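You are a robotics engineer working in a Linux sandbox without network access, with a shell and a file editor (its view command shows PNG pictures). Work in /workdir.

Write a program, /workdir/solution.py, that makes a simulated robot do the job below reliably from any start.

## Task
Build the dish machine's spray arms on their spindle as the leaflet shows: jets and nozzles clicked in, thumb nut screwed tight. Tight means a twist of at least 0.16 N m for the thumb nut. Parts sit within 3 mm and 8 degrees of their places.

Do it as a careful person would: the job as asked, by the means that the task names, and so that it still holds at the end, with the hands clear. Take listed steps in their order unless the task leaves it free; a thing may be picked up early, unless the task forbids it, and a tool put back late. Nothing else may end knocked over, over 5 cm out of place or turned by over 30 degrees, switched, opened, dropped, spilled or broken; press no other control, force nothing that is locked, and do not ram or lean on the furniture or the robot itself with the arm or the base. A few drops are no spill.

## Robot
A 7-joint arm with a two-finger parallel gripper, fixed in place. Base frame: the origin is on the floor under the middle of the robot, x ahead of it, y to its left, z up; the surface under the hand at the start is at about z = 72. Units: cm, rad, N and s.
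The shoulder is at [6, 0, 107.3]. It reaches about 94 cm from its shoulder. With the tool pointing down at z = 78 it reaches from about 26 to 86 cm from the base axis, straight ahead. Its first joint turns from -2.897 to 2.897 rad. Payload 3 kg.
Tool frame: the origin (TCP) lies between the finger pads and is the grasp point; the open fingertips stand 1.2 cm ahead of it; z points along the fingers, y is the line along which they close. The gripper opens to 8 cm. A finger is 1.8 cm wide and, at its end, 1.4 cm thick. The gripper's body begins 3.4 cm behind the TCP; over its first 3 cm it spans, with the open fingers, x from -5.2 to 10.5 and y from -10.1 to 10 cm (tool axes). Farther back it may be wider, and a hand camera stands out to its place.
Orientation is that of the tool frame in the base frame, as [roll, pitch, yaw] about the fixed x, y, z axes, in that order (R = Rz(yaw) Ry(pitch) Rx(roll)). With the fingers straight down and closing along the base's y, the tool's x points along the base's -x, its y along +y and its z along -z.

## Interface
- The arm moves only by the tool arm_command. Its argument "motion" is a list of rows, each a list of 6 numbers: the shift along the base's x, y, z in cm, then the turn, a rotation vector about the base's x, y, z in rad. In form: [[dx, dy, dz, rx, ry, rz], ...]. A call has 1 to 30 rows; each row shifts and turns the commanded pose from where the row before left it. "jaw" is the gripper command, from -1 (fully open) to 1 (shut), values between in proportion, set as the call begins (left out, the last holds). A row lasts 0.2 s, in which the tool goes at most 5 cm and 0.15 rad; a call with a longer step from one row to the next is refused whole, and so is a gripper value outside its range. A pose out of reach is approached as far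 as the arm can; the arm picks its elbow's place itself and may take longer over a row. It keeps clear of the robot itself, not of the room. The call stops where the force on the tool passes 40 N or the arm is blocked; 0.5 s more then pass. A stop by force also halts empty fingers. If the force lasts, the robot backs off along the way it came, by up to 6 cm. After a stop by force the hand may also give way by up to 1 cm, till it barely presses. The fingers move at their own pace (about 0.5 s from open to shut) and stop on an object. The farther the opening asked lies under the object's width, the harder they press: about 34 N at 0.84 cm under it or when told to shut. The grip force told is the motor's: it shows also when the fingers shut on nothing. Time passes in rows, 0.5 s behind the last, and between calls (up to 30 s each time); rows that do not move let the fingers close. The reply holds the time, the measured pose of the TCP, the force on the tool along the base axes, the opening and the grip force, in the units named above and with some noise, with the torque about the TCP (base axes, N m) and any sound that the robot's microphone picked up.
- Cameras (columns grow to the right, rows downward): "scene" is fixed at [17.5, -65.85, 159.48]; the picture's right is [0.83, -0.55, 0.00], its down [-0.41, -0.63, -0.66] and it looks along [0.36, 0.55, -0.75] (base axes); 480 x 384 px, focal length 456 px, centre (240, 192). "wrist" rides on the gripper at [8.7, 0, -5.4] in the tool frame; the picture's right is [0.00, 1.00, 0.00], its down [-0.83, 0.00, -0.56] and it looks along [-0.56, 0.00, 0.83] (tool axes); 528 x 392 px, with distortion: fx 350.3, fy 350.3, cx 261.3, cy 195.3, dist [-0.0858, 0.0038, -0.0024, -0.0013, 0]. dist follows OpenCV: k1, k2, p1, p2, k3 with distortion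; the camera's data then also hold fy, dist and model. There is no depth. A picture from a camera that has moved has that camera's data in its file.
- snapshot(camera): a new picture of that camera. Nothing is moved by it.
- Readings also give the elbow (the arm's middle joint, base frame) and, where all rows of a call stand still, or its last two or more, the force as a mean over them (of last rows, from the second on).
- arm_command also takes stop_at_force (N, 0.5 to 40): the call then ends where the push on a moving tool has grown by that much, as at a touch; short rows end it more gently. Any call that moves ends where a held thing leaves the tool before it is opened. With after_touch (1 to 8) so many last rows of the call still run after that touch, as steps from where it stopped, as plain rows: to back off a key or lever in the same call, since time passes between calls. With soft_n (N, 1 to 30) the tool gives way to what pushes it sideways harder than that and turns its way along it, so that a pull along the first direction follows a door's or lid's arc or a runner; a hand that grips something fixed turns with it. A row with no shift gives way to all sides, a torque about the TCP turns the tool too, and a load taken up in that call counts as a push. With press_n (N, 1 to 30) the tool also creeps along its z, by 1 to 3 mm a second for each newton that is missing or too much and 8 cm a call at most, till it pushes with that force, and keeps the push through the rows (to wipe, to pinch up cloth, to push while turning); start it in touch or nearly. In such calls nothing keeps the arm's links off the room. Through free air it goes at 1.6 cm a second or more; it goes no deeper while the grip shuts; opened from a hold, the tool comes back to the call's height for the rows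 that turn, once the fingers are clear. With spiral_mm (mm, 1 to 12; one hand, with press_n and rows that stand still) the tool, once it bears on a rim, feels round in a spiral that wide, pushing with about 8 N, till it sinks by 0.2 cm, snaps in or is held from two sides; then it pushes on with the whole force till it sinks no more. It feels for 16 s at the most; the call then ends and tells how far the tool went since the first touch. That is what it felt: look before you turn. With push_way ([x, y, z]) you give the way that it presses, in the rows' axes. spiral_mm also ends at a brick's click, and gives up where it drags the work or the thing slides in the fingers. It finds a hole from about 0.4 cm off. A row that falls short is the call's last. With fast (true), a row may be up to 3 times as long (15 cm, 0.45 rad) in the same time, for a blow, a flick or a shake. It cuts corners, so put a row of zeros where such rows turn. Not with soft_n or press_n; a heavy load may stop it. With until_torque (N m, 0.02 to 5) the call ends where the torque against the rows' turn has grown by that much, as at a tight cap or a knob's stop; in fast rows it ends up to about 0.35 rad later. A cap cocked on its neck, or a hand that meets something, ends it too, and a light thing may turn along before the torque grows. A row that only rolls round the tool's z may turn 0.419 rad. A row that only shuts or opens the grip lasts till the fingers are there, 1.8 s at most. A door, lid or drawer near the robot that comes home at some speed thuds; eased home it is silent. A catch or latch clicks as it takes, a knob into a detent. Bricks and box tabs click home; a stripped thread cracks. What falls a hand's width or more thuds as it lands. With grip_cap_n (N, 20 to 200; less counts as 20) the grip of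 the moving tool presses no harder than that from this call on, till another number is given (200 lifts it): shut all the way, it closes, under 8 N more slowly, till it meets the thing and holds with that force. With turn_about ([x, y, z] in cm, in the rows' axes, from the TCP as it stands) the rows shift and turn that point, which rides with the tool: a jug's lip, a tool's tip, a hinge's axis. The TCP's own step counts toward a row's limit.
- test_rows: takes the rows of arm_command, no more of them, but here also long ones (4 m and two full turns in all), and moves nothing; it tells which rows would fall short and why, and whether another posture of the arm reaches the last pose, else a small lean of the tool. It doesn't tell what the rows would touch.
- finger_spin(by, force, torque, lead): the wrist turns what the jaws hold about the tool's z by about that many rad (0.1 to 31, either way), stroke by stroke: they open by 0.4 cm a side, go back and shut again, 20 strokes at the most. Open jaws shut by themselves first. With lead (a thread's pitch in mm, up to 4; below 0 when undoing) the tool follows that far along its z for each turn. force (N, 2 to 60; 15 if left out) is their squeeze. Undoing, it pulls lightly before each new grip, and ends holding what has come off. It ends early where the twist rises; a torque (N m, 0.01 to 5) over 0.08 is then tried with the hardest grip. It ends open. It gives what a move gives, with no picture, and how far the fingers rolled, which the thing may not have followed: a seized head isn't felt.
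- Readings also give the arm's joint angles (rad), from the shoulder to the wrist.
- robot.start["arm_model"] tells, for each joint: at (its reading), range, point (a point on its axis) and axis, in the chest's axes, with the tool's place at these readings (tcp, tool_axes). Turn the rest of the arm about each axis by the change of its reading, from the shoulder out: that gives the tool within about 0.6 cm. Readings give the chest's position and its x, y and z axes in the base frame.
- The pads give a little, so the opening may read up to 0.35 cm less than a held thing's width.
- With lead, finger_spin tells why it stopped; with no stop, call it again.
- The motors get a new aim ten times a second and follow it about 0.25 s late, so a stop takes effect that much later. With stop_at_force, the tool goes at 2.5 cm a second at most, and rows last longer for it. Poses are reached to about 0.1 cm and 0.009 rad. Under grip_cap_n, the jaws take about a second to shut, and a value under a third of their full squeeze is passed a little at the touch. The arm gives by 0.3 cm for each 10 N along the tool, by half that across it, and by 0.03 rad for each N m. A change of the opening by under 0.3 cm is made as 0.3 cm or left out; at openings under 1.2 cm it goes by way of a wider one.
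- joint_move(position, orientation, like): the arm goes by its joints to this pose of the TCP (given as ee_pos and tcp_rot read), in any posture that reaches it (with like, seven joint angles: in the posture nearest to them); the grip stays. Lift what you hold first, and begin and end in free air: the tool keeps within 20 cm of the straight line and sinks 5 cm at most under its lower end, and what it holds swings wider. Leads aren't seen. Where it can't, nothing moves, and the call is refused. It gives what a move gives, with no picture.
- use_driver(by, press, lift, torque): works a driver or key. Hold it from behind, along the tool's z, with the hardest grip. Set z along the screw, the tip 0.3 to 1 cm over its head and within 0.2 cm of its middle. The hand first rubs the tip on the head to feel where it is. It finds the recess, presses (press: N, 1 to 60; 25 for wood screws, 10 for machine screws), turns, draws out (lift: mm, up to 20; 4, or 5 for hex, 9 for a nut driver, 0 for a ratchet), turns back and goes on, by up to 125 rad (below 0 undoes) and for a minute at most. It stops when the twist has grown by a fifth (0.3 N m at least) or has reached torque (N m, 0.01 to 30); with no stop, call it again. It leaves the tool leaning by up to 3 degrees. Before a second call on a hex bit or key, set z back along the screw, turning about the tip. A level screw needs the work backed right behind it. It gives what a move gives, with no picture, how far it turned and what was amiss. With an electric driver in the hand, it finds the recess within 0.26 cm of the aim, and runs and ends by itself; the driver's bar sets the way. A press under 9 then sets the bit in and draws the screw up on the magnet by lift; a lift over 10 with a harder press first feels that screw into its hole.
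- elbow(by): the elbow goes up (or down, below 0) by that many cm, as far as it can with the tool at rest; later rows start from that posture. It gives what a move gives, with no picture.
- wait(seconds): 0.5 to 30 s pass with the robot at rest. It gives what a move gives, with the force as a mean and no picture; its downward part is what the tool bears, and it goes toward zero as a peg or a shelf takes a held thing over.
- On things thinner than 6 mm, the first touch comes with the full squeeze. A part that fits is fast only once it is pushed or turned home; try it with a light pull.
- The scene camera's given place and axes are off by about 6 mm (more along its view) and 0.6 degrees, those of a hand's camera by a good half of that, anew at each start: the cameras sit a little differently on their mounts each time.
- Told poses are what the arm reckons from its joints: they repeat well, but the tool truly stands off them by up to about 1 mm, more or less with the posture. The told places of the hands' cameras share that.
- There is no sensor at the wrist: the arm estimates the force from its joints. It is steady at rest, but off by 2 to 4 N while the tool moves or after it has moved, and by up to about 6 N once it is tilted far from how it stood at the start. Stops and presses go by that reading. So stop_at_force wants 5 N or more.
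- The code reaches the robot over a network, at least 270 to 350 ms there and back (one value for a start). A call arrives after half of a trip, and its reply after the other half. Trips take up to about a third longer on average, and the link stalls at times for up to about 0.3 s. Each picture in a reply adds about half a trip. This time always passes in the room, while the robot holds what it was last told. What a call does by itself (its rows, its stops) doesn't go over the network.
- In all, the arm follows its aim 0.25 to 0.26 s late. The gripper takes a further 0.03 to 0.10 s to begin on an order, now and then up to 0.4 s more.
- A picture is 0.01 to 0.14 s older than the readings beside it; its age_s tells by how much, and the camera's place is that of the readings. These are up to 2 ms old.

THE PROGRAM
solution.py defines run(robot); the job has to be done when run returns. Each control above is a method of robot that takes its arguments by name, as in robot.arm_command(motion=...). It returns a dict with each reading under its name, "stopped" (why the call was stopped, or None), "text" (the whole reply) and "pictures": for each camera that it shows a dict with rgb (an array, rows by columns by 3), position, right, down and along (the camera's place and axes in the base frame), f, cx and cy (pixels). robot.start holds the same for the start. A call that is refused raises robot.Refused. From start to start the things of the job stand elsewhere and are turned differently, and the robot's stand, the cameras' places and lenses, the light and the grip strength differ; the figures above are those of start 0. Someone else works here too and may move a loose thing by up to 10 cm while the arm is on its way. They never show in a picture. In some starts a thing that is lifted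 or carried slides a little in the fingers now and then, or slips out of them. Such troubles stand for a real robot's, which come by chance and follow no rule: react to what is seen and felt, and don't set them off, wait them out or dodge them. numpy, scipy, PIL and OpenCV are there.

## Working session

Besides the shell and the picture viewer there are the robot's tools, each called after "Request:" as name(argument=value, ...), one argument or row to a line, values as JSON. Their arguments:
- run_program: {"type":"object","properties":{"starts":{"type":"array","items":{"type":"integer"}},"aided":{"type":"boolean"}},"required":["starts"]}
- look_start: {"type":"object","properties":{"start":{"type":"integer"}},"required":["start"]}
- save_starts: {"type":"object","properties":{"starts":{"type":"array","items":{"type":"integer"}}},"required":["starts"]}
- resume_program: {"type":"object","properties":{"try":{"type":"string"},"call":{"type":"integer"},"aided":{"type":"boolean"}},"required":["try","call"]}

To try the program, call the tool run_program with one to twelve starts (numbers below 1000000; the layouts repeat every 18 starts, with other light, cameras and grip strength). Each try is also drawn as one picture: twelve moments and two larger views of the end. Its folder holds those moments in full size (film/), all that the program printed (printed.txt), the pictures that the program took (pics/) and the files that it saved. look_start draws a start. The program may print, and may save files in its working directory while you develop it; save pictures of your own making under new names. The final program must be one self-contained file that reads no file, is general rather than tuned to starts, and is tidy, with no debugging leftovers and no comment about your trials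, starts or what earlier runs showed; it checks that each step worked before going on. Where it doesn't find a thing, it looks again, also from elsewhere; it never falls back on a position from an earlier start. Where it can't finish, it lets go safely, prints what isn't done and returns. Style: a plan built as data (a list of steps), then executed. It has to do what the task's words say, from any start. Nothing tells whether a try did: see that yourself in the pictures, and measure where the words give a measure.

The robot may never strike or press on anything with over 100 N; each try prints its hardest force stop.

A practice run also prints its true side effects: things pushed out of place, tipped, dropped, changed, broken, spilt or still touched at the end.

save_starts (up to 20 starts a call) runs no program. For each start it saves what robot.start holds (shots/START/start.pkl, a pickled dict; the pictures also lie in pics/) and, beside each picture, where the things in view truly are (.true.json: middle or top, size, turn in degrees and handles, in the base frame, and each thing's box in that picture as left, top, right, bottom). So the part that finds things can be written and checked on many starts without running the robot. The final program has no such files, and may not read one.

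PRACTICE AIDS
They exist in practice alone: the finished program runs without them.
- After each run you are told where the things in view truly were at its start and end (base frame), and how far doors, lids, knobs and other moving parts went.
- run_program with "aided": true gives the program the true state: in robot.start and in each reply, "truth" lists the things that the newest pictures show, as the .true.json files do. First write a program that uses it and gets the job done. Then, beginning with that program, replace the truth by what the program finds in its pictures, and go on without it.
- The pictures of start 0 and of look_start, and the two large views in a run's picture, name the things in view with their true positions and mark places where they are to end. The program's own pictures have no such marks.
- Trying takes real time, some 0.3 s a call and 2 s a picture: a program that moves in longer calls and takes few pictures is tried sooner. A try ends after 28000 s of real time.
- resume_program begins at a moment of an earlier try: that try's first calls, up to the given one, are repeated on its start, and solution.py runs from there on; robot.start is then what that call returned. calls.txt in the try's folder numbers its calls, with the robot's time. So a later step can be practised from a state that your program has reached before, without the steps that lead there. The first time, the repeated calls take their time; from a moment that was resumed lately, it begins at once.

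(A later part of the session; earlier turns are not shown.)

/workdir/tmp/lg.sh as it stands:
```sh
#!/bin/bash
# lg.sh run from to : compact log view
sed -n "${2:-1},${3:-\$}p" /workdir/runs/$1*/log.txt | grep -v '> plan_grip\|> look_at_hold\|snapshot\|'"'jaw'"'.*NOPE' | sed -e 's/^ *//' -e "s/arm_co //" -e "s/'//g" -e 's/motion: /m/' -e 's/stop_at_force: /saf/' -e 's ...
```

```bash
cd /workdir && cat tmp/dev_tail.py; wc -l runs/017*/log.txt; grep -n "STEP\|HITCH\|: the \|==" runs/017_start26/log.txt | head -60
```

```text
# ===== dev tail =====
import re, sys as _sys, pickle as _pk, time as _time, traceback as _tb
np.set_printoptions(suppress=True, linewidth=220, precision=2)
_NAME={'arm bearing':'bearing','arm spacer':'spacer','thrust washer':'washer','rinse nozzle':'nozzle','thumb nut':'nut','nozzle rack':'rack','jet rack':'rack','spray arm leaflet':'leaflet'}
class _S: gap=8; depth=0; n=0; truth=None; job=None; out=None
def _log(*a): print('  '*_S.depth+' '.join(str(x) for x in a))
def _tr(thing,at=None):
    c=[t for t in (_S.truth or []) if _NAME.get(t['name'],t['name'])==thing.kind]
    m=thing.middle if at is None else apply(at,thing.shape.middle)
    s=f'{thing.kind}@{m} tilt={tilt_of(thing.at if at is None else at)/DEG:.0f} s={thing.score:.2f}'
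    if thing.shape.sockets: s+=f' yaw={bearing((thing.at if at is None else at)[:3,0])/DEG:.1f}'
    if not c: return s
    t=min(c,key=lambda t:norm(m-t['centre']))
    return s+f" | err={m-t['centre']} ttilt={t['tilt']} tyaw={t['yaw']}"
class _Proxy:
    def __init__(s,r): s._r=r; s.start=r.start; s.Refused=r.Refused
    def __getattr__(s,name):
        def f(**k):
            _S.n+=1
            r=getattr(s._r,name)(**k)
            extra=[l[:230] for l in r['text'].split('\n') if not l.startswith(('time','ee_pos','tcp_rot','contact','moment','finger_gap','grasp_f','joint','elbow:','chest','mean force','truth'))]
            if name=='snapshot':
                _S.truth=r.get('truth')
                if SAVE: _pk.dump(dict(pic=r['pictures']['wrist'],gap=_S.gap,truth=_S.truth),open(f'v{_S.n:03d}.pkl','wb'))
                _log(f'#{_S.n} snapshot')
            else:
                _S.gap=r['finger_gap']
                kk={a:(len(b) if a=='motion' else np.round(b,2)) for a,b in k.items()}
                _log(f"#{_S.n} {name[:6]} {kk} t={r['time']} p={r['ee_pos']} F={r['contact_force']} gap={r['finger_gap']}",(f"M={r['moment']}" if name=='finger_spin' else ''),(r['stopped'] or '')[:200].split(': the force on the tool changed')[0],[e for e in extra if not e.startswith('stopped')] or '')
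            return r
        return f
def _wrap(cls,name,after=None):
    f=getattr(cls,name)
    def g(self,*a,**k):
        t=_time.process_time()
        if cls is Job and name not in ('plan_grip','look_at_hold','sits','over_mouth'): _log('>',name,*[_tr(x) if isinstance(x,Thing) else x for x in a if not isinstance(x,(np.ndarray,list))])
        if cls is Job: _S.depth+=1
        try:
            r=f(self,*a,**k)
            if after: _log('=',name,after(self,r,*a),f'({_time.process_time()-t:.1f}s)')
            return r
        except Hitch as h:
            if cls is Job: _log('!! HITCH',name,h)
            raise
        finally:
            if cls is Job: _S.depth-=1
    setattr(cls,name,g); g.__name__=name
def _hold(h): return f'o={h[:3,3]} pitch={hand_pitch(h)/DEG:.1f} y={h[1,2]:.2f}'
def _tool(T): return 'None' if T is None else f'{T[:3,3]} head={bearing(np.cross(T[:3,1],Z))/DEG:.0f} pitch={math.atan2(-T[2,0],-T[2,2])/DEG:.0f}'
def _last(s,r,*a): return '; '.join(_tr(t) for t in s.world.fitted() if t.kind==(a[0] if a else 'nut'))
_wrap(Job,'survey',lambda s,r:'\n'.join(_tr(t) for t in s.world.things))
_wrap(Job,'measure_spindle',lambda s,r:f'{s.axis} heading {s.heading/DEG:.1f} leaflet {bearing(s.world.one("leaflet").at[:3,1])/DEG:.1f}')
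for _n in ('make_room','take','lay','study','turn','cross_arms','recover','uncover','set_arms'): _wrap(Job,_n)
_wrap(Job,'sits',lambda s,r,p,v:f'{r} '+_tr(p))
_wrap(Job,'over_mouth',lambda s,r,*a:f'{r} {np.array(s.aside)}')
_wrap(Job,'over_socket',lambda s,r,*a:_tool(r)+f' ERR {(s.hand.measured-r)[:3,3]} rel={wrap(bearing(r[:3,2])-bearing(s.axis-r[:3,3]))/DEG:.0f}')
_wrap(Job,'over_tip',lambda s,r,*a:_tool(r)+f' ERR {(s.hand.measured-r)[:3,3]}')
for _n in ('thread','plug','screw'): _wrap(Job,_n)
_wrap(Job,'_read',lambda s,r,*a:s.world.missing())
_wrap(Job,'look_at_hold',lambda s,r:_hold(s.held.hold)+' '+_tr(s.held.part,r[1].at))
_wrap(World,'recognise',lambda s,r,t,v:f'{r} '+_tr(t))
_wrap(World,'follow_arms',lambda s,r,*a:'; '.join(re.sub(r'@.*?tilt=\d+','',_tr(t),1) for t in s.arms()))
_wrap(Job,'plan_grip',lambda s,r,*a:r and f'{_tool(r.tool)} {_hold(r.hold)} c={r.cost:.1f} w={r.width} op={r.opening:.1f}')
_wrap(Planner,'spot',lambda s,r,*a:_tool(r))
_wrap(Planner,'working_arms',lambda s,r:[round(bearing(t.at[:3,0])/DEG) for t in r])
DEV_HOOK
PLAN=[(n,getattr(Job,f.__name__),*a) for n,f,*a in PLAN]
def _checkpoint(i,f):
    def g(job,*a):
        _S.job=job
        st={k:v for k,v in job.__dict__.items() if k not in('hand','planner')}
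        class P(_pk.Pickler):
            def reducer_override(s,o):
                if type(o).__name__ in('Thing','World','Grip','Eye'): return (dict,(),None,None,iter([('__cls',type(o).__name__)]+list(o.__dict__.items())))
                return NotImplemented
        P(open(f'ck{_S.n:03d}.pkl','wb')).dump((i,st,job.hand.eye,job.hand.aim,job.hand.opening))
        _log(f'===== step {i} {PLAN[i][0]} after call {_S.n} cpu={_time.process_time():.0f}')
        return f(job,*a)
    return g
PLAN=[(n,_checkpoint(i,f),*a) for i,(n,f,*a) in enumerate(PLAN)]
def _revive(o,memo):
    if id(o) in memo: return memo[id(o)]
    if isinstance(o,dict) and '__cls' in o:
        x=memo[id(o)]=object.__new__(globals()[o['__cls']]); x.__dict__.update({k:_revive(v,memo) for k,v in o.items() if k!='__cls'}); return x
    if isinstance(o,dict): return {k:_revive(v,memo) for k,v in o.items()}
    if isinstance(o,list): return [_revive(v,memo) for v in o]
    if isinstance(o,tuple): return tuple(_revive(v,memo) for v in o)
    return o
_run=run
def run(robot):
    global PLAN
    out=_sys.stdout; _sys.stdout=open('log.txt','w',buffering=1); _S.depth=0; _S.n=0
    try:
        if RESUME:
            import base64
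            i,st,eye,aim,op=_revive(_pk.loads(base64.b64decode(RESUME)),{})
            def init(self,robot):
                self.__dict__.update(st); self.hand=Hand(robot); self.hand.eye=eye; self.hand.aim=aim; self.hand.opening=op; self.planner=Planner(self.hand,self.world)
            Job.__init__=init; _S.n=RESUME_N
            full=PLAN; PLAN=[(n,(lambda *a:None) if k<i else f,*a) for k,(n,f,*a) in enumerate(full)]
        _run(_Proxy(robot))
    except Exception:
        print('CRASH',_tb.format_exc())
    _sys.stdout.close(); _sys.stdout=out
    L=open('log.txt').read().split('\n')
    print('\n'.join([l[:110] for l in L if any(l.startswith(p[0]+':') for p in PLAN)][:8]+[l[:200] for l in L[-(8 if any(l.startswith('CRASH') for l in L) else 2):]]))
  1050 runs/017_start21/log.txt
   767 runs/017_start26/log.txt
   894 runs/017_start32/log.txt
  2711 total
1:===== step 0 find the parts after call 0 cpu=1
33:===== step 1 measure the spindle after call 12 cpu=46
40:===== step 2 clear the space round the spindle after call 16 cpu=47
132:===== step 3 bearing on the spindle after call 69 cpu=70
167:===== step 4 wash arm on the spindle after call 88 cpu=74
202:===== step 5 first blue jet in an inner socket after call 107 cpu=77
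243:===== step 6 second blue jet in an inner socket after call 129 cpu=81
287:===== step 7 first red jet in an outer socket after call 153 cpu=85
333:===== step 8 second red jet in an outer socket after call 179 cpu=89
381:===== step 9 spacer on the spindle after call 207 cpu=94
416:===== step 10 rinse arm on the spindle after call 226 cpu=100
452:===== step 11 first nozzle in the rinse arm after call 246 cpu=103
499:===== step 12 second nozzle in the rinse arm after call 273 cpu=109
537:  !! HITCH plug the nozzle did not click in
538:second nozzle in the rinse arm: the nozzle did not click in
541:===== step 12 second nozzle in the rinse arm after call 294 cpu=113
564:  !! HITCH plug the nozzle did not click in
565:second nozzle in the rinse arm: the nozzle did not click in
568:===== step 12 second nozzle in the rinse arm after call 308 cpu=114
575:    !! HITCH over_socket the nozzle has slid in the fingers
576:  !! HITCH plug the nozzle has slid in the fingers
577:second nozzle in the rinse arm: the nozzle has slid in the fingers
580:===== step 12 second nozzle in the rinse arm after call 311 cpu=115
627:  !! HITCH plug the nozzle did not click in
628:second nozzle in the rinse arm: the nozzle did not click in
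631:===== step 12 second nozzle in the rinse arm after call 338 cpu=120
657:  !! HITCH plug the nozzle did not click in
658:second nozzle in the rinse arm: the nozzle did not click in
661:===== step 12 second nozzle in the rinse arm after call 354 cpu=122
684:  !! HITCH plug the nozzle did not click in
685:second nozzle in the rinse arm: the nozzle did not click in
688:===== step 12 second nozzle in the rinse arm after call 368 cpu=123
695:    !! HITCH over_socket the nozzle has slid in the fingers
696:  !! HITCH plug the nozzle has slid in the fingers
697:second nozzle in the rinse arm: the nozzle has slid in the fingers
700:===== step 12 second nozzle in the rinse arm after call 371 cpu=124
754:  !! HITCH plug the nozzle did not click in
755:second nozzle in the rinse arm: the nozzle did not click in
```

```bash
cd /workdir && W=190 tmp/lg.sh 017_start26 475 767 | grep "over_socket\|over_mouth\|saf\|heard\|HITCH\|=====\|look_at_hold\|follow_arms" | grep -v "^> over" | head -110
```

```text
= look_at_hold o=[-1.03 -0.01 0.96] pitch=-75.4 y=-0.00 nozzle@[59.2 -1.52 87.83] tilt=4 s=0.77 | err=[-0. 0.08 0.13] ttilt=4 tyaw=131.0 (0.2s)
= follow_arms wash arm s=0.70 yaw=-45.7 | err=[ 0.13 -0.01 0.01] ttilt=0 tyaw=134.0; rinse arm s=0.59 yaw=-135.6 | err=[-0. 0.01 -0.02] ttilt=0 tyaw=-136.0 (0.1s)
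= look_at_hold o=[-1.03 -0.01 0.95] pitch=-75.5 y=-0.00 nozzle@[59.14 -1.5 84.76] tilt=4 s=0.74 | err=[0.04 0.1 0.16] ttilt=4 tyaw=131.0 (0.2s)
= follow_arms wash arm s=0.70 yaw=-45.8 | err=[ 0.15 -0.01 0.01] ttilt=0 tyaw=134.0; rinse arm s=0.57 yaw=-135.6 | err=[ 0.02 -0. -0.03] ttilt=0 tyaw=-136.0 (0.1s)
= over_socket [62.01 -4.47 84.49] head=134 pitch=-76 ERR [-0.01 0.02 0.3 ] rel=-82 (1.2s)
#266 {m22, safnp.int64(13)} p=[62.14, -4.49, 84.02] F=[-2.6, -0.4, 2.1] gap=1.37 stopped in row 14 
= over_mouth True [0.1 0.26] (0.1s)
#268 {m15, safnp.int64(20)} p=[62.11, -4.48, 83.36] F=[-3.8, -0.7, 18.7] gap=1.37 [heard: snap]
= follow_arms wash arm s=0.68 yaw=-45.7 | err=[0.05 0.01 0.01] ttilt=0 tyaw=134.0; rinse arm s=0.56 yaw=-134.1 | err=[ 0.08 0.07 -0.04] ttilt=0 tyaw=-134.0 (0.1s)
===== step 12 second nozzle in the rinse arm after call 273 cpu=109
= follow_arms wash arm s=0.08 yaw=-45.7 | err=[0.05 0.01 0.01] ttilt=0 tyaw=134.0; rinse arm s=0.08 yaw=-134.1 | err=[ 0.08 0.07 -0.04] ttilt=0 tyaw=-134.0 (0.7s)
= follow_arms wash arm s=0.08 yaw=-45.7 | err=[0.05 0.01 0.01] ttilt=0 tyaw=134.0; rinse arm s=0.08 yaw=-134.1 | err=[ 0.08 0.07 -0.04] ttilt=0 tyaw=-134.0 (0.8s)
#280 {m11, safnp.int64(8)} p=[42.53, 27.68, 73.44] F=[-1.5, -0.8, 0.7] gap=2.97 
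= look_at_hold o=[-1.08 -0. 0.71] pitch=-84.5 y=-0.00 nozzle@[43.23 28.11 77.76] tilt=90 s=0.79 | err=[0.03 0.01 0.06] ttilt=90 tyaw=120.0 (0.2s)
= look_at_hold o=[-1.07 -0. 0.7 ] pitch=-84.6 y=-0.00 nozzle@[67.47 6.8 87.78] tilt=4 s=0.72 | err=[-0.03 0.1 0.08] ttilt=4 tyaw=130.0 (0.2s)
= follow_arms wash arm s=0.72 yaw=-46.0 | err=[ 0.07 -0.02 -0.01] ttilt=0 tyaw=134.0; rinse arm s=0.61 yaw=-134.0 | err=[ 0.08 0.08 -0.02] ttilt=0 tyaw=-134.0 (0.1s)
= look_at_hold o=[-1.06 -0. 0.71] pitch=-84.4 y=-0.00 nozzle@[67.45 6.76 84.68] tilt=4 s=0.74 | err=[0.05 0.06 0.08] ttilt=4 tyaw=130.0 (0.2s)
= follow_arms wash arm s=0.72 yaw=-46.1 | err=[ 0.06 0.01 -0.03] ttilt=0 tyaw=134.0; rinse arm s=0.62 yaw=-134.0 | err=[ 0.08 0.08 -0.01] ttilt=0 tyaw=-134.0 (0.1s)
= over_socket [70.13 3.62 84.4 ] head=129 pitch=-85 ERR [-0.03 0.04 0.23] rel=76 (0.9s)
#291 {m22, safnp.int64(13)} p=[70.09, 3.56, 84.09] F=[-2.8, -1.9, 3.3] gap=1.37 stopped in row 11 
= over_mouth False [1.5 0.29] (0.2s)
!! HITCH plug the nozzle did not click in
===== step 12 second nozzle in the rinse arm after call 294 cpu=113
= look_at_hold o=[-1.05 -0. 0.71] pitch=-84.1 y=-0.00 nozzle@[67.45 6.82 87.83] tilt=4 s=0.73 | err=[0.05 0.12 0.13] ttilt=4 tyaw=129.0 (0.2s)
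= follow_arms wash arm s=0.69 yaw=-46.0 | err=[ 0.17 -0.01 -0.01] ttilt=0 tyaw=134.0; rinse arm s=0.63 yaw=-134.1 | err=[ 0.05 0.07 -0.02] ttilt=0 tyaw=-134.0 (0.1s)
= look_at_hold o=[-1.04 -0. 0.71] pitch=-84.0 y=-0.00 nozzle@[67.44 6.79 84.76] tilt=4 s=0.75 | err=[0.04 0.09 0.16] ttilt=4 tyaw=129.0 (0.2s)
= follow_arms wash arm s=0.72 yaw=-46.1 | err=[ 0.16 0.02 -0.03] ttilt=0 tyaw=134.0; rinse arm s=0.61 yaw=-134.1 | err=[ 0.06 0.06 -0.01] ttilt=0 tyaw=-134.0 (0.1s)
= over_socket [70.11 3.58 84.39] head=128 pitch=-85 ERR [-0.03 0.04 0.26] rel=76 (0.9s)
#302 {m22, safnp.int64(13)} p=[70.07, 3.57, 84.09] F=[-2.5, -2.3, 3.5] gap=1.37 stopped in row 11 
= over_mouth True [-0.1 0.33] (0.2s)
#304 {m16, safnp.int64(20)} p=[70.14, 3.43, 83.25] F=[-5.6, -3.2, 21.3] gap=1.37 
= over_mouth False [1.5 0.29] (0.2s)
!! HITCH plug the nozzle did not click in
===== step 12 second nozzle in the rinse arm after call 308 cpu=114
= look_at_hold o=[-0.89 -0.01 0.8 ] pitch=-94.4 y=-0.00 nozzle@[67.62 6.62 87.93] tilt=11 s=0.54 | err=[ 0.12 0.02 -0.17] ttilt=9 tyaw=129.0 (0.2s)
= follow_arms wash arm s=0.74 yaw=-46.1 | err=[ 0.19 -0.02 -0.01] ttilt=0 tyaw=134.0; rinse arm s=0.60 yaw=-133.4 | err=[ 0.09 0.06 -0.01] ttilt=0 tyaw=-133.0 (0.1s)
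!! HITCH over_socket the nozzle has slid in the fingers
!! HITCH plug the nozzle has slid in the fingers
===== step 12 second nozzle in the rinse arm after call 311 cpu=115
= look_at_hold o=[-0.88 -0.01 0.8 ] pitch=-94.2 y=-0.00 nozzle@[47.45 33.22 76.81] tilt=90 s=0.51 | err=[ 0.25 0.12 -0.09] ttilt=88 tyaw=64.0 (0.2s)
#315 {m11, safnp.int64(6)} p=[47.06, 32.95, 73.71] F=[-1.7, 1.4, 2.8] gap=1.37 
= follow_arms wash arm s=0.08 yaw=-46.1 | err=[ 0.19 -0.02 -0.01] ttilt=0 tyaw=134.0; rinse arm s=0.08 yaw=-133.4 | err=[ 0.09 0.06 -0.01] ttilt=0 tyaw=-133.0 (0.8s)
= follow_arms wash arm s=0.08 yaw=-46.1 | err=[ 0.19 -0.02 -0.01] ttilt=0 tyaw=134.0; rinse arm s=0.08 yaw=-133.4 | err=[ 0.09 0.06 -0.01] ttilt=0 tyaw=-133.0 (0.7s)
#324 {m12, safnp.int64(8)} p=[46.72, 32.29, 73.4] F=[-1.7, 1.7, 1.5] gap=2.97 
= look_at_hold o=[-1.14 -0. 0.68] pitch=-84.5 y=-0.00 nozzle@[47.41 32.74 77.78] tilt=90 s=0.78 | err=[0.01 0.04 0.08] ttilt=90 tyaw=-60.0 (0.2s)
= look_at_hold o=[-1.13 -0. 0.68] pitch=-84.5 y=-0.00 nozzle@[67.24 6.73 87.82] tilt=4 s=0.73 | err=[0.04 0.03 0.02] ttilt=4 tyaw=103.0 (0.2s)
= follow_arms wash arm s=0.73 yaw=-46.2 | err=[ 0.16 -0.02 -0.01] ttilt=0 tyaw=134.0; rinse arm s=0.61 yaw=-133.4 | err=[ 0.04 0.05 -0.02] ttilt=0 tyaw=-133.0 (0.1s)
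= look_at_hold o=[-1.12 -0. 0.68] pitch=-84.3 y=-0.00 nozzle@[67.21 6.67 84.77] tilt=4 s=0.76 | err=[0.01 0.07 0.07] ttilt=4 tyaw=102.0 (0.2s)
= follow_arms wash arm s=0.73 yaw=-46.2 | err=[ 0.15 0. -0.02] ttilt=0 tyaw=134.0; rinse arm s=0.63 yaw=-133.4 | err=[0.05 0.05 0. ] ttilt=0 tyaw=-133.0 (0.1s)
= over_socket [70.07 3.6 84.47] head=129 pitch=-85 ERR [-0.01 -0.01 0.25] rel=76 (1.0s)
#335 {m22, safnp.int64(13)} p=[70.09, 3.53, 84.08] F=[-0.9, -2.6, 3.6] gap=1.37 stopped in row 13 
= over_mouth False [1.5 0.33] (0.2s)
!! HITCH plug the nozzle did not click in
===== step 12 second nozzle in the rinse arm after call 338 cpu=120
= look_at_hold o=[-1.12 -0. 0.67] pitch=-84.4 y=-0.00 nozzle@[67.36 6.78 87.89] tilt=4 s=0.73 | err=[0.06 0.08 0.09] ttilt=4 tyaw=103.0 (0.2s)
= follow_arms wash arm s=0.71 yaw=-46.1 | err=[ 0.18 -0.04 -0. ] ttilt=0 tyaw=134.0; rinse arm s=0.58 yaw=-132.7 | err=[0.05 0.03 0.01] ttilt=0 tyaw=-133.0 (0.1s)
= look_at_hold o=[-1.11 -0. 0.67] pitch=-84.3 y=-0.00 nozzle@[67.33 6.76 84.77] tilt=4 s=0.76 | err=[0.03 0.06 0.07] ttilt=4 tyaw=103.0 (0.2s)
= follow_arms wash arm s=0.72 yaw=-46.2 | err=[ 0.15 0.02 -0.03] ttilt=0 tyaw=134.0; rinse arm s=0.60 yaw=-132.8 | err=[ 0.02 0.05 -0.01] ttilt=0 tyaw=-133.0 (0.1s)
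= over_socket [70. 3.63 84.44] head=130 pitch=-85 ERR [0.07 0. 0.23] rel=76 (0.9s)
#346 {m22, safnp.int64(13)} p=[70.05, 3.54, 83.92] F=[-2.9, -3.2, 0.9] gap=1.37 stopped in row 14 
= over_mouth True [-0.1 0.33] (0.2s)
#348 {m14, safnp.int64(20)} p=[70.12, 3.46, 83.31] F=[-6.3, -5.3, 15.0] gap=1.4 
= over_mouth True [-0.1 0.25] (0.1s)
#350 {m2, safnp.int64(28)} p=[70.12, 3.46, 83.31] F=[-6.2, -5.3, 14.9] gap=1.4 
= over_mouth True [-0.1 0.25] (0.1s)
!! HITCH plug the nozzle did not click in
===== step 12 second nozzle in the rinse arm after call 354 cpu=122
= look_at_hold o=[-0.95 -0.01 0.94] pitch=-82.6 y=-0.00 nozzle@[67.44 6.61 88.01] tilt=5 s=0.54 | err=[ 0.24 -0.09 -0.19] ttilt=6 tyaw=98.0 (0.2s)
= follow_arms wash arm s=0.71 yaw=-46.2 | err=[ 0.18 -0.02 -0. ] ttilt=0 tyaw=134.0; rinse arm s=0.59 yaw=-131.2 | err=[0.09 0.09 0. ] ttilt=0 tyaw=-131.0 (0.1s)
= look_at_hold o=[-0.95 -0.01 0.93] pitch=-82.9 y=-0.00 nozzle@[67.63 7.25 84.8 ] tilt=4 s=0.47 | err=[ 0.13 -0.15 -0.2 ] ttilt=6 tyaw=92.0 (0.2s)
= follow_arms wash arm s=0.71 yaw=-46.2 | err=[ 0.13 0. -0.03] ttilt=0 tyaw=134.0; rinse arm s=0.60 yaw=-131.1 | err=[ 0.07 0.07 -0.02] ttilt=0 tyaw=-131.0 (0.1s)
= over_socket [69.87 3.93 84.31] head=124 pitch=-84 ERR [-0.07 -0.04 0.22] rel=67 (0.9s)
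#362 {m21, safnp.int64(13)} p=[69.89, 3.87, 83.8] F=[-0.8, -3.0, 2.4] gap=1.4 stopped in row 14 
= over_mouth True [-0.1 0.42] (0.2s)
#364 {m14, safnp.int64(20)} p=[69.98, 3.7, 83.23] F=[-5.0, -4.9, 20.2] gap=1.4 
= over_mouth False [1. 0.27] (0.2s)
!! HITCH plug the nozzle did not click in
===== step 12 second nozzle in the rinse arm after call 368 cpu=123
= look_at_hold o=[-0.86 -0.01 0.93] pitch=-101.6 y=-0.00 nozzle@[67.64 7.06 87.85] tilt=18 s=0.43 | err=[ 0.24 -0.24 -0.55] ttilt=18 tyaw=90.0 (0.2s)
= follow_arms wash arm s=0.72 yaw=-46.2 | err=[ 0.13 -0.01 -0.02] ttilt=0 tyaw=134.0; rinse arm s=0.61 yaw=-128.3 | err=[ 0.02 0.08 -0.02] ttilt=0 tyaw=-128.0 (0.6s)
!! HITCH over_socket the nozzle has slid in the fingers
!! HITCH plug the nozzle has slid in the fingers
===== step 12 second nozzle in the rinse arm after call 371 cpu=124
= look_at_hold o=[-0.86 -0.01 0.93] pitch=-101.5 y=-0.00 nozzle@[47.13 33.15 76.75] tilt=89 s=0.44 | err=[ 0.43 0.25 -0.45] ttilt=90 tyaw=-60.0 (0.2s)
#375 {m11, safnp.int64(6)} p=[46.97, 32.96, 73.89] F=[-2.0, 2.5, 2.4] gap=1.4 
= follow_arms wash arm s=0.08 yaw=-46.2 | err=[ 0.13 -0.01 -0.02] ttilt=0 tyaw=134.0; rinse arm s=0.08 yaw=-128.3 | err=[ 0.02 0.08 -0.02] ttilt=0 tyaw=-128.0 (0.8s)
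= follow_arms wash arm s=0.08 yaw=-46.2 | err=[ 0.13 -0.01 -0.02] ttilt=0 tyaw=134.0; rinse arm s=0.08 yaw=-128.3 | err=[ 0.02 0.08 -0.02] ttilt=0 tyaw=-128.0 (0.9s)
#384 {m12, safnp.int64(8)} p=[46.02, 32.54, 73.37] F=[-1.2, 1.1, 1.2] gap=3.0 
= look_at_hold o=[-1.08 -0. 0.62] pitch=-84.6 y=-0.00 nozzle@[46.66 32.85 77.83] tilt=90 s=0.82 | err=[-0.04 0.05 0.13] ttilt=90 tyaw=-60.0 (0.2s)
= look_at_hold o=[-1.08 -0. 0.62] pitch=-84.4 y=-0.00 nozzle@[67.08 7.14 87.75] tilt=4 s=0.78 | err=[-0.02 0.14 0.15] ttilt=4 tyaw=93.0 (0.2s)
= follow_arms wash arm s=0.75 yaw=-46.1 | err=[ 0.13 0.01 -0.01] ttilt=0 tyaw=134.0; rinse arm s=0.62 yaw=-128.2 | err=[ 0.01 0.1 -0.02] ttilt=0 tyaw=-128.0 (0.1s)
= look_at_hold o=[-1.07 -0. 0.62] pitch=-84.3 y=-0.00 nozzle@[67.08 7.14 84.62] tilt=4 s=0.78 | err=[-0.02 0.14 0.12] ttilt=4 tyaw=93.0 (0.2s)
= follow_arms wash arm s=0.71 yaw=-46.2 | err=[ 0.14 0.01 -0.03] ttilt=0 tyaw=134.0; rinse arm s=0.61 yaw=-128.2 | err=[ 0.03 0.11 -0.02] ttilt=0 tyaw=-128.0 (0.1s)
= over_socket [69.71 3.87 84.38] head=127 pitch=-85 ERR [ 0. -0.06 0.27] rel=69 (0.9s)
#395 {m22, safnp.int64(13)} p=[69.82, 3.81, 83.85] F=[-1.8, -2.9, 4.9] gap=1.4 stopped in row 15 
= over_mouth True [-0.2 0.35] (0.1s)
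#397 {m14, safnp.int64(20)} p=[69.74, 3.8, 83.23] F=[0.1, 0.5, 18.4] gap=1.4 
= over_mouth True [-0.2 0.27] (0.1s)
#399 {m2, safnp.int64(28)} p=[69.74, 3.8, 83.23] F=[0.1, 0.4, 18.3] gap=1.4 
= over_mouth True [-0.3 0.27] (0.1s)
!! HITCH plug the nozzle did not click in
= look_at_hold o=[-0.87 -0.01 0.93] pitch=-78.9 y=-0.00 nozzle@[47.41 33.19 76.58] tilt=83 s=0.61 | err=[ 0.31 0.19 -0.22] ttilt=87 tyaw=-56.0 (0.1s)
#407 {m11, safnp.int64(6)} p=[46.95, 32.93, 73.51] F=[-1.4, 1.9, 1.7] gap=1.4 
```

```bash
cd /workdir && for r in 017_start21 017_start26 017_start32; do echo "## $r"; W=150 tmp/lg.sh $r | awk '/===== step/ {s=$3} (s>=5&&s<=8)||(s>=11&&s<=14) {print}' | grep "= over_socket\|saf.*int64(\(13\|20\|28\))\|HITCH plug\|===== " | sed -e 's/np.int64//' -e 's/after call.*//' -e 's/ERR.*rel/rel/' -e 's/stopped in row/S/' | awk -v r=$r '{ if (r=="017_start26" && $0 ~ /step 12/) exit; print }' ; done; grep -m1 -o "grasp_force.*" runs/017_start26/printed.txt
```

```text
## 017_start21
===== step 5 first blue jet in an inner socket 
= over_socket [ 57.65 -10.53 80.49] head=-150 pitch=-75 rel=84 (1.1s)
#188 {m25, saf(13)} p=[57.72, -10.49, 79.46] F=[0.1, -0.9, 1.2] gap=1.95 S 19 
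#190 {m12, saf(20)} p=[57.71, -10.53, 79.29] F=[-1.4, -2.2, 1.5] gap=1.95 S 12 [heard: snap]
===== step 6 second blue jet in an inner socket 
= over_socket [ 64.24 -22.18 80.61] head=-151 pitch=-75 rel=-83 (1.2s)
#215 {m24, saf(13)} p=[64.23, -22.11, 79.6] F=[-0.4, -1.7, 1.4] gap=1.95 S 19 
#217 {m12, saf(20)} p=[64.21, -22.07, 79.49] F=[-1.6, -0.1, 3.5] gap=1.95 S 11 [heard: snap]
===== step 7 first red jet in an outer socket 
= over_socket [ 67.53 -27.54 80.48] head=-113 pitch=-78 rel=-50 (1.4s)
#242 {m29, saf(13)} p=[67.66, -27.52, 79.17] F=[0.2, -1.7, -1.4] gap=1.95 S 25 
#244 {m13, saf(20)} p=[67.64, -27.48, 79.01] F=[-0.3, -1.4, -1.6] gap=1.95 S 13 [heard: snap]
===== step 8 second red jet in an outer socket 
= over_socket [54.76 -4.58 80.36] head=121 pitch=-79 rel=-0 (1.2s)
#270 {m29, saf(13)} p=[54.87, -4.61, 78.91] F=[3.2, -4.9, 2.3] gap=1.98 S 23 [heard: snap]
===== step 11 first nozzle in the rinse arm 
= over_socket [ 66.17 -12.58 84.27] head=113 pitch=-87 rel=76 (1.1s)
#348 {m22, saf(13)} p=[66.18, -12.62, 83.68] F=[3.0, -2.2, 4.6] gap=1.34 S 14 
#350 {m13, saf(20)} p=[66.15, -12.71, 83.13] F=[-0.4, -4.3, 20.7] gap=1.34 [heard: snap]
===== step 12 second nozzle in the rinse arm 
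= over_socket [ 56.64 -19.17 84.33] head=-70 pitch=-86 rel=77 (1.1s)
#373 {m21, saf(13)} p=[56.71, -19.15, 83.77] F=[0.8, -3.0, -2.9] gap=1.38 S 15 
#375 {m14, saf(20)} p=[56.73, -19.11, 83.25] F=[3.6, -1.7, 14.2] gap=1.38 [heard: snap]
===== step 13 third nozzle in the rinse arm 
= over_socket [ 51.02 -21.18 84.32] head=-154 pitch=-89 rel=0 (1.1s)
#401 {m26, saf(13)} p=[50.92, -21.21, 83.67] F=[-2.4, -3.5, 3.0] gap=1.34 S 14 
#403 {m17, saf(20)} p=[51.06, -21.32, 82.66] F=[-5.6, -4.6, 16.8] gap=1.34 [heard: snap]
===== step 14 fourth nozzle in the rinse arm 
= over_socket [ 71.53 -10.63 84.34] head=78 pitch=-88 rel=50 (1.7s)
#427 {m26, saf(13)} p=[71.62, -10.69, 83.6] F=[2.6, -1.6, 3.8] gap=1.34 S 20 
#429 {m16, saf(20)} p=[71.72, -10.47, 82.99] F=[4.8, 0.7, 19.7] gap=1.38 
#431 {m2, saf(28)} p=[71.72, -10.45, 82.97] F=[7.7, 0.8, 19.0] gap=1.38 
!! HITCH plug the nozzle did not click in
===== step 14 fourth nozzle in the rinse arm 
= over_socket [ 71.62 -10.62 84.35] head=78 pitch=-73 rel=49 (0.8s)
#443 {m25, saf(13)} p=[71.69, -10.67, 83.19] F=[2.4, 0.4, 5.2] gap=1.38 S 22 
#445 {m11, saf(20)} p=[71.65, -10.64, 82.75] F=[2.5, 1.8, 17.7] gap=1.38 
#447 {m2, saf(28)} p=[71.65, -10.65, 82.74] F=[3.0, 1.7, 17.6] gap=1.38 
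!! HITCH plug the nozzle did not click in
===== step 14 fourth nozzle in the rinse arm 
= over_socket [ 71.59 -11.01 84.44] head=77 pitch=-73 rel=49 (1.8s)
#459 {m26, saf(13)} p=[71.59, -11.09, 83.53] F=[2.3, -0.9, 4.2] gap=1.38 S 19 
!! HITCH plug the nozzle did not click in
===== step 14 fourth nozzle in the rinse arm 
= over_socket [ 71.7 -10.58 84.32] head=70 pitch=-73 rel=41 (0.7s)
#470 {m25, saf(13)} p=[71.79, -10.66, 83.14] F=[3.4, -1.1, 3.9] gap=1.38 S 23 
#472 {m11, saf(20)} p=[71.68, -10.57, 82.7] F=[1.7, -1.9, 17.5] gap=1.38 
#474 {m2, saf(28)} p=[71.68, -10.57, 82.69] F=[1.8, -1.7, 17.6] gap=1.38 
!! HITCH plug the nozzle did not click in
===== step 14 fourth nozzle in the rinse arm 
= over_socket [ 71.5 -10.58 84.24] head=86 pitch=-88 rel=57 (1.0s)
#502 {m25, saf(13)} p=[71.58, -10.63, 83.22] F=[3.9, -0.9, 4.9] gap=1.34 S 20 
#504 {m13, saf(20)} p=[71.5, -10.6, 82.53] F=[4.2, 0.4, 16.9] gap=1.34 [heard: snap]
## 017_start26
===== step 5 first blue jet in an inner socket 
= over_socket [70.87 -6.25 80.43] head=-128 pitch=-80 rel=-77 (0.9s)
#125 {m25, saf(13)} p=[70.86, -6.17, 79.25] F=[-2.1, 1.2, 3.0] gap=1.99 S 20 [heard: snap]
===== step 6 second blue jet in an inner socket 
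= over_socket [61.34 3.32 80.55] head=-135 pitch=-75 rel=84 (1.2s)
#147 {m25, saf(13)} p=[61.46, 3.29, 79.53] F=[-1.3, 2.2, 4.6] gap=1.96 S 18 
#149 {m12, saf(20)} p=[61.42, 3.19, 79.41] F=[1.6, -2.9, 1.1] gap=1.96 S 10 [heard: snap]
===== step 7 first red jet in an outer socket 
= over_socket [56.87 8.67 80.38] head=135 pitch=-89 rel=0 (0.9s)
#172 {m28, saf(13)} p=[56.99, 8.74, 78.94] F=[-2.8, -1.0, 3.0] gap=1.96 S 22 
#174 {m12, saf(20)} p=[56.93, 8.67, 78.53] F=[-2.2, 2.0, 19.5] gap=1.96 [heard: snap]
===== step 8 second red jet in an outer socket 
= over_socket [ 74.68 -11. 80.47] head=-122 pitch=-79 rel=-71 (1.6s)
#201 {m29, saf(13)} p=[74.72, -11.02, 79.14] F=[-3.6, 2.6, 6.4] gap=1.93 S 24 
#203 {m13, saf(20)} p=[74.83, -10.83, 78.89] F=[-3.6, 2.1, 7.5] gap=1.96 S 13 [heard: snap]
===== step 11 first nozzle in the rinse arm 
= over_socket [62.01 -4.47 84.49] head=134 pitch=-76 rel=-82 (1.2s)
#266 {m22, saf(13)} p=[62.14, -4.49, 84.02] F=[-2.6, -0.4, 2.1] gap=1.37 S 14 
#268 {m15, saf(20)} p=[62.11, -4.48, 83.36] F=[-3.8, -0.7, 18.7] gap=1.37 [heard: snap]
## 017_start32
===== step 5 first blue jet in an inner socket 
= over_socket [66.37 -1.32 80.43] head=122 pitch=-76 rel=77 (1.1s)
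#181 {m25, saf(13)} p=[66.39, -1.35, 79.41] F=[-1.9, 3.8, -1.6] gap=1.96 S 19 
#183 {m12, saf(20)} p=[66.37, -1.46, 79.23] F=[-6.4, 0.5, -0.5] gap=1.96 S 11 [heard: snap]
===== step 6 second blue jet in an inner socket 
!! HITCH plug the blue jet is not where it was
===== step 6 second blue jet in an inner socket 
= over_socket [ 56.76 -10.72 80.54] head=-51 pitch=-75 rel=83 (1.5s)
#217 {m24, saf(13)} p=[56.86, -10.77, 79.49] F=[0.9, -2.2, 1.7] gap=1.96 S 20 
#219 {m12, saf(20)} p=[56.87, -10.76, 79.35] F=[0.4, -3.4, 0.2] gap=1.96 S 11 [heard: snap]
===== step 7 first red jet in an outer socket 
= over_socket [ 51.86 -14.39 80.43] head=-81 pitch=-82 rel=58 (1.1s)
#241 {m29, saf(13)} p=[51.87, -14.41, 78.93] F=[1.2, -4.6, 0.4] gap=1.98 S 24 
#243 {m11, saf(20)} p=[51.92, -14.51, 78.75] F=[3.3, -3.9, 1.5] gap=1.98 S 11 [heard: snap]
===== step 8 second red jet in an outer socket 
= over_socket [71.21 2.87 80.45] head=92 pitch=-78 rel=49 (1.2s)
#266 {m29, saf(13)} p=[71.16, 2.78, 79.09] F=[-6.8, 3.5, -0.7] gap=1.96 S 22 
#268 {m13, saf(20)} p=[71.19, 2.69, 78.8] F=[-5.2, 1.9, -0.9] gap=1.96 S 13 [heard: snap]
===== step 11 first nozzle in the rinse arm 
= over_socket [57.44 -1.97 84.29] head=-148 pitch=-86 rel=76 (1.1s)
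#330 {m22, saf(13)} p=[57.49, -1.9, 83.64] F=[3.9, -0.6, -1.0] gap=1.37 S 15 
#332 {m13, saf(20)} p=[57.45, -1.94, 83.18] F=[-0.9, 1.8, 16.5] gap=1.37 [heard: snap]
===== step 12 second nozzle in the rinse arm 
= over_socket [ 64.76 -10.91 84.28] head=-126 pitch=-87 rel=-69 (1.2s)
#355 {m22, saf(13)} p=[64.76, -10.82, 83.76] F=[5.4, -2.5, -2.2] gap=1.37 S 15 
#357 {m14, saf(20)} p=[64.78, -10.82, 83.57] F=[2.9, 1.7, 0.2] gap=1.37 S 11 
#359 {m12, saf(28)} p=[64.79, -10.8, 83.1] F=[-2.2, 3.7, 15.7] gap=1.37 
!! HITCH plug the nozzle did not click in
===== step 12 second nozzle in the rinse arm 
!! HITCH plug the socket for the nozzle is out of reach
===== step 12 second nozzle in the rinse arm 
!! HITCH plug the socket for the nozzle is out of reach
===== step 12 second nozzle in the rinse arm 
= over_socket [ 64.77 -10.88 84.28] head=-126 pitch=-87 rel=-69 (2.1s)
#407 {m21, saf(13)} p=[64.84, -10.86, 82.52] F=[5.6, -2.2, -0.6] gap=1.37 
!! HITCH plug the nozzle did not click in
===== step 12 second nozzle in the rinse arm 
!! HITCH plug the socket for the nozzle is out of reach
===== step 12 second nozzle in the rinse arm 
= over_socket [ 64.78 -10.88 84.36] head=-126 pitch=-88 rel=-69 (1.8s)
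#435 {m21, saf(13)} p=[64.81, -10.89, 82.55] F=[7.0, -1.8, -1.5] gap=1.37 
!! HITCH plug the nozzle did not click in
===== step 12 second nozzle in the rinse arm 
!! HITCH plug the socket for the nozzle is out of reach
===== step 12 second nozzle in the rinse arm 
= over_socket [ 64.76 -10.9 84.34] head=-126 pitch=-87 rel=-69 (1.6s)
#463 {m22, saf(13)} p=[64.79, -10.88, 82.49] F=[4.5, -1.7, -0.7] gap=1.37 
!! HITCH plug the nozzle did not click in
```

```bash
cd /workdir && W=420 tmp/lg.sh 017_start21 | awk '/===== step/ {s=$3} s>=17 {print}' | grep -v "^> \|^= follow" | tail -32; ls runs/017_start21 | grep -v "pkl"; head -c 600 runs/017_start21/calls.txt
```

```text
#556 {m3} p=[60.36, 36.49, 85.2] F=[-2.5, -1.0, 0.6] gap=8.0 
#558 {m15} p=[60.5, 37.23, 85.2] F=[-0.7, -1.6, 0.6] gap=8.0 
= recognise True nut@[60.11 36.94 72.8 ] tilt=1 s=0.78 | err=[0.01 0.04 0. ] ttilt=0 tyaw=62.0 (0.9s)
= plan_grip [60.1 36.95 73.42] head=150 pitch=0 o=[-0. 0. 1.42] pitch=-0.0 y=-0.00 c=0.4 w=3.4 op=4.9 (0.3s)
#560 {m1, jaw: np.float64(-0.23)} p=[60.5, 37.24, 85.21] F=[-0.7, -1.6, 0.5] gap=4.9 
#561 {m14} p=[60.04, 37.0, 83.43] F=[-0.5, -1.5, 0.7] gap=4.9 
= recognise True nut@[60.05 36.97 72.69] tilt=1 s=0.70 | err=[-0.05 0.07 -0.11] ttilt=0 tyaw=62.0 (0.3s)
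= plan_grip [60.04 36.98 73.37] head=150 pitch=-0 o=[0.01 0. 1.48] pitch=0.7 y=-0.00 c=0.6 w=3.4 op=4.9 (0.3s)
#563 {m6} p=[60.01, 37.01, 76.89] F=[-0.8, -2.2, 0.6] gap=4.9 
= recognise True nut@[60.07 36.98 72.75] tilt=1 s=0.71 | err=[-0.03 0.08 -0.05] ttilt=0 tyaw=62.0 (0.6s)
= plan_grip [60.06 36.98 73.31] head=150 pitch=0 o=[ 0.01 -0. 1.36] pitch=0.5 y=0.00 c=0.4 w=3.4 op=4.9 (0.3s)
#565 {m3} p=[60.0, 36.96, 76.35] F=[-0.6, -2.5, 0.4] gap=4.9 
#566 {m12, safnp.int64(8)} p=[60.18, 37.04, 73.26] F=[-1.3, -1.8, 2.1] gap=4.9 
#567 {m1, jaw: np.float64(1.0)} p=[60.14, 36.96, 73.29] F=[-1.6, -2.6, 3.1] gap=3.33 
#568 {m7} p=[60.14, 36.96, 78.16] F=[-0.4, -1.7, 0.7] gap=3.33 
= look_at_hold o=[-0.09 0. 1.3 ] pitch=0.2 y=-0.00 nut@[60.08 36.97 77.68] tilt=1 s=0.74 | err=[-0.02 0.07 -0.02] ttilt=0 tyaw=62.0 (0.2s)
#570 {m19} p=[61.58, -16.08, 88.13] F=[0.3, 0.3, -0.2] gap=3.33 
= look_at_hold o=[-0.09 -0. 1.3 ] pitch=0.5 y=-0.00 nut@[ 61.59 -15.99 87.64] tilt=0 s=0.74 | err=[-0.01 0.11 -0.06] ttilt=0 tyaw=1.0 (0.2s)
#572 {m3} p=[61.61, -16.04, 87.13] F=[0.1, -0.4, 0.9] gap=3.33 
#573 {m4} p=[61.51, -16.1, 86.5] F=[-0.5, -0.6, 1.2] gap=3.33 
= over_tip [ 61.54 -16.11 86.01] head=89 pitch=0 ERR [-0.03 0.01 0.49] (0.3s)
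#574 {m15, safnp.int64(5)} p=[61.53, -16.06, 85.61] F=[-1.0, 1.4, 0.9] gap=3.33 stopped in row 13 
#575 finger {by: np.int64(31), force: np.int64(15), torque: np.float64(0.24), lead: np.float64(1.25)} p=[61.53, -15.97, 85.23] F=[-2.0, 0.0, 0.9] gap=5.15 M=[0.01, -0.12, 0.12] [fingers rolled: 19.897, strokes: 7]
#577 finger {by: np.int64(31), force: np.int64(15), torque: np.float64(0.24), lead: np.float64(1.25)} p=[61.54, -15.96, 85.02] F=[-2.3, -1.6, -1.4] gap=5.18 M=[0.11, -0.13, 0.12] [fingers rolled: 15.708, strokes: 6]
#579 finger {by: np.int64(31), force: np.int64(15), torque: np.float64(0.24), lead: np.float64(1.25)} p=[61.49, -15.99, 84.95] F=[0.0, -2.3, -0.3] gap=5.06 M=[0.26, 0.12, 0.12] the twist at the wrist rose to the torque asked for [fingers rolled: 1.955, strokes: 3]
#581 {m1, jaw: np.float64(-0.76)} p=[61.49, -15.99, 84.95] F=[-0.1, -2.2, -0.4] gap=7.07 
#582 {m4} p=[61.53, -15.96, 88.94] F=[0.1, -1.7, 0.1] gap=7.07 
#583 {m1, jaw: np.float64(-1.0)} p=[61.53, -15.96, 88.94] F=[0.2, -1.9, 0.1] gap=7.97 
= sits True nut@[ 61.55 -16.01 84.3 ] tilt=0 s=0.75 | err=[ 0.05 -0.01 -0.1 ] ttilt=0 tyaw=6.0 (0.1s)
===== step 18 arms still crossed after call 584 cpu=179
#585 {m10} p=[57.26, -11.74, 103.12] F=[-1.9, -0.5, 0.5] gap=7.97 
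The spray arms are built.
calls.txt
film
film.png
log.txt
pics
printed.txt
solution.py
1 3.4 s arm_command
2 3.7 s snapshot
3 6.8 s arm_command
4 7.2 s snapshot
5 10.4 s arm_command
6 10.8 s snapshot
7 13.7 s arm_command
8 14.1 s snapshot
9 17.7 s arm_command
10 18.1 s snapshot
11 21.6 s arm_command
12 22.1 s snapshot
13 56.3 s arm_command
14 56.8 s snapshot
15 61.5 s arm_command
16 61.9 s snapshot
17 70.3 s arm_command
18 74.5 s arm_command
19 74.8 s snapshot
20 78.6 s arm_command
21 79.0 s snapshot
22 82.6 s arm_command
23 85.9 s arm_command
24 87.2 s arm_command
25 89.6 s arm_command
26 90.0 s snapshot
27 97.7 s arm_command
28 101.2 s arm_command
29 101.6 s snapshot
30 103.6 
```

```bash
cd /workdir && W=200 tmp/lg.sh 017_start32 | awk '/===== step 12/ {s++} s>=1 && s<=2 {print}' | tail -42; cat tmp/pics.py; cat tmp/hk1.py; cat tmp/build.py
```

```text
> over_socket rinse arm@[61.53 -6. 82.04] tilt=0 s=0.08 yaw=129.0 | err=[ 0.03 -0. -0.06] ttilt=0 tyaw=-51.0 -5.5
#348 {m26} p=[62.03, -14.68, 88.54] F=[4.9, -0.9, -2.4] gap=1.37 
= look_at_hold o=[-1. -0.01 0.73] pitch=-85.3 y=-0.00 nozzle@[ 62.4 -14.1 87.84] tilt=4 s=0.73 | err=[0. 0. 0.04] ttilt=4 tyaw=-129.0 (0.2s)
= follow_arms wash arm s=0.76 yaw=39.3 | err=[ 0.08 0.09 -0.02] ttilt=0 tyaw=-141.0; rinse arm s=0.61 yaw=128.9 | err=[ 0.09 0.01 -0.03] ttilt=0 tyaw=-51.0 (0.1s)
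#350 {m5} p=[62.15, -14.61, 85.46] F=[5.0, -0.4, -1.9] gap=1.37 
= look_at_hold o=[-1. -0.01 0.72] pitch=-85.8 y=-0.00 nozzle@[ 62.52 -14.05 84.78] tilt=4 s=0.70 | err=[ 0.02 -0.05 0.08] ttilt=4 tyaw=-129.0 (0.3s)
= follow_arms wash arm s=0.80 yaw=39.2 | err=[ 0.09 0.12 -0.01] ttilt=0 tyaw=-141.0; rinse arm s=0.60 yaw=129.0 | err=[ 0.09 0. -0.04] ttilt=0 tyaw=-51.0 (0.1s)
#352 {m6} p=[64.93, -10.84, 85.34] F=[3.4, -1.8, -1.4] gap=1.37 
#353 {m3} p=[64.74, -10.94, 84.82] F=[4.1, -1.5, -3.2] gap=1.37 
#354 {m3} p=[64.73, -10.91, 84.58] F=[2.4, -2.5, -0.6] gap=1.37 
= over_socket [ 64.76 -10.91 84.28] head=-126 pitch=-87 ERR [-0.03 -0. 0.3 ] rel=-69 (1.2s)
#355 {m22, safnp.int64(13)} p=[64.76, -10.82, 83.76] F=[5.4, -2.5, -2.2] gap=1.37 stopped in row 15 
= over_mouth True [0.1 0.4] (0.1s)
#357 {m14, safnp.int64(20)} p=[64.78, -10.82, 83.57] F=[2.9, 1.7, 0.2] gap=1.37 stopped in row 11 
= over_mouth True [0.1 0.47] (0.2s)
#359 {m12, safnp.int64(28)} p=[64.79, -10.8, 83.1] F=[-2.2, 3.7, 15.7] gap=1.37 
= over_mouth False [-0.9 0.32] (0.2s)
#361 {m10} p=[64.69, -10.94, 84.48] F=[2.1, 0.6, -7.3] gap=1.37 
#362 {m3} p=[64.79, -10.9, 85.33] F=[2.1, -1.1, -6.3] gap=1.37 
!! HITCH plug the nozzle did not click in
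second nozzle in the rinse arm: the nozzle did not click in
> recover
#363 {m4} p=[64.76, -10.88, 89.38] F=[6.5, -1.3, -3.5] gap=1.37 
===== step 12 second nozzle in the rinse arm after call 363 cpu=127
> plug nozzle -5.5
> over_socket rinse arm@[61.59 -6. 82.06] tilt=0 s=0.60 yaw=129.0 | err=[ 0.09 0. -0.14] ttilt=5 tyaw=-48.0 -5.5
#364 {m6} p=[62.05, -14.65, 88.49] F=[4.0, -2.0, -1.5] gap=1.37 
= look_at_hold o=[-0.89 -0.01 0.89] pitch=-87.7 y=-0.00 nozzle@[ 62.54 -13.96 87.93] tilt=4 s=0.61 | err=[ 0.04 0.04 -0.17] ttilt=5 tyaw=-129.0 (0.2s)
= follow_arms wash arm s=0.77 yaw=39.3 | err=[ 0.07 -0.02 -0.02] ttilt=0 tyaw=-141.0; rinse arm s=0.21 yaw=129.0 | err=[ 2.79 3.8 -4.94] ttilt=2 tyaw=-49.0 (0.5s)
> lay
= spot [ 34. -46. 73.61] head=-60 pitch=2 (0.2s)
#366 {m26} p=[33.98, -46.0, 77.64] F=[-3.8, 2.3, -0.6] gap=1.37 
= look_at_hold o=[-0.88 -0.01 0.9 ] pitch=-87.0 y=-0.00 nozzle@[ 34.26 -46.48 76.79] tilt=89 s=0.61 | err=[ 0.16 -0.08 -0.01] ttilt=86 tyaw=-98.0 (0.2s)
#368 {m3} p=[33.96, -46.03, 75.64] F=[-1.3, 1.3, 0.7] gap=1.37 
#369 {m11, safnp.int64(6)} p=[34.01, -46.05, 73.6] F=[-0.8, 2.9, 1.6] gap=1.37 
#370 {m1, jaw: np.float64(0.34)} p=[34.01, -46.05, 73.61] F=[-0.8, 3.0, 1.8] gap=2.66 
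#371 {m5} p=[33.98, -46.06, 79.67] F=[-1.7, 0.3, -2.0] gap=2.66 
!! HITCH over_socket the socket for the nozzle is out of reach
!! HITCH plug the socket for the nozzle is out of reach
second nozzle in the rinse arm: the socket for the nozzle is out of reach
> recover
#372 {m4} p=[33.98, -46.05, 83.66] F=[-1.3, 3.7, -1.6] gap=2.66 
exec(open('tmp/dv.py').read())
ns=[int(a) for a in sys.argv[2:]]
sheet([vw(sys.argv[1],n).rgb[:,:,::-1] for n in ns],3,'tmp/a.png',ns)
def plug(self,kind,reach):
    hand, world = self.hand, self.world
    arm, sink = world.one(HOSTS[kind]), TIPPING * abs(reach)
    held = self.fetch(kind); part=held.part; stem=-part.shape.low[2]
    seat=lambda: arm.at @ pose((reach, 0, arm.shape.seat))
    tool=self.planner.seating(held, seat(), sink=sink)[1]
    fw=unit(tool[:3,2]*(1,1,0))
    self.move(shifted(tool,Z*7-4*fw)); view,shown=self.look_at_hold(); world.follow_arms([view],[shown])
    for off in OFFS:
        tool=aligned(tool,held.hold,seat())
        hand.line(shifted(tool,Z*(stem+.8)-4.6*fw),1.5)
        view,shown=self.look_at_hold(); world.follow_arms([view],[shown])
        v=[view.without([shown]+[t for t in world.fitted() if t.small])]
        s=fit(v,arm.shape.socket,seat(),[.15,.15,.002,.001,.001,.005],FINE)
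        _log('SOCKET',(s-seat())[:3,3],round(edge_score(v,arm.shape.socket,s),2),'off',off,'fw',fw)
        s=shifted(s,off[0]*fw+off[1]*np.cross(Z,fw))
        tool=aligned(tool,held.hold,s)
        hand.line(shifted(tool,Z*(stem+.9)),1.5)
        for up in (.55,.25): hand.creep(shifted(tool,Z*(stem+up)))
        _log('ERR',(hand.measured-tool)[:3,3])
        hand.aim=hand.measured
        hand.heard=''
        hand.feel(shifted(tool,-Z*(sink+1)),5,.1)
        _log('DEPTH',(hand.measured-tool)[:3,3]); hand.look()
        if 'snap' in hand.heard: break
        hand.creep(shifted(tool,Z*(stem+.8)))
    raise SystemError
OFFS=[(0,0),(.1,0),(-.1,0),(0,.1),(.2,0),(-.2,0),(0,.2),(0,-.2),(.3,0),(-.3,0),(0,.3),(.5,0),(0,0)]
Job.plug=plug; _wrap(Job,'plug')
"""usage: build.py [final] | [dev] [save] [resume RUN NNN] [call N] [hook file]"""
import sys,glob,base64,re
a=sys.argv[1:]
s=''.join(open(f).read() for f in sorted(glob.glob('/workdir/src/[a-z]_*.py')))
if 'final' not in a:
    r=None;n=0
    if 'resume' in a:
        d=glob.glob('/workdir/runs/'+a[a.index('resume')+1]+'*')[0]; n=int(a[a.index('resume')+2]); r=f'{d}/ck{n:03d}.pkl'
        if 'call' in a: n=int(a[a.index('call')+1])
        else: n=max(int(l.split()[0]) for l in open(d+'/calls.txt') if l.split()[0].isdigit() and int(l.split()[0])<=n and 'snapshot' not in l)
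        print('try',d.split('/')[-1],'call',n)
    s+=f"\nSAVE={'save' in a}\nRESUME={base64.b64encode(open(r,'rb').read()) if r else None!r}\nRESUME_N={n}\n"
    s+=open('/workdir/tmp/dev_tail.py').read().replace('DEV_HOOK',open(a[a.index('hook')+1]).read() if 'hook' in a else '')
compile(s,'solution.py','exec')
open('/workdir/solution.py','w').write(s); print(len(s.split('\n')),'lines')
```

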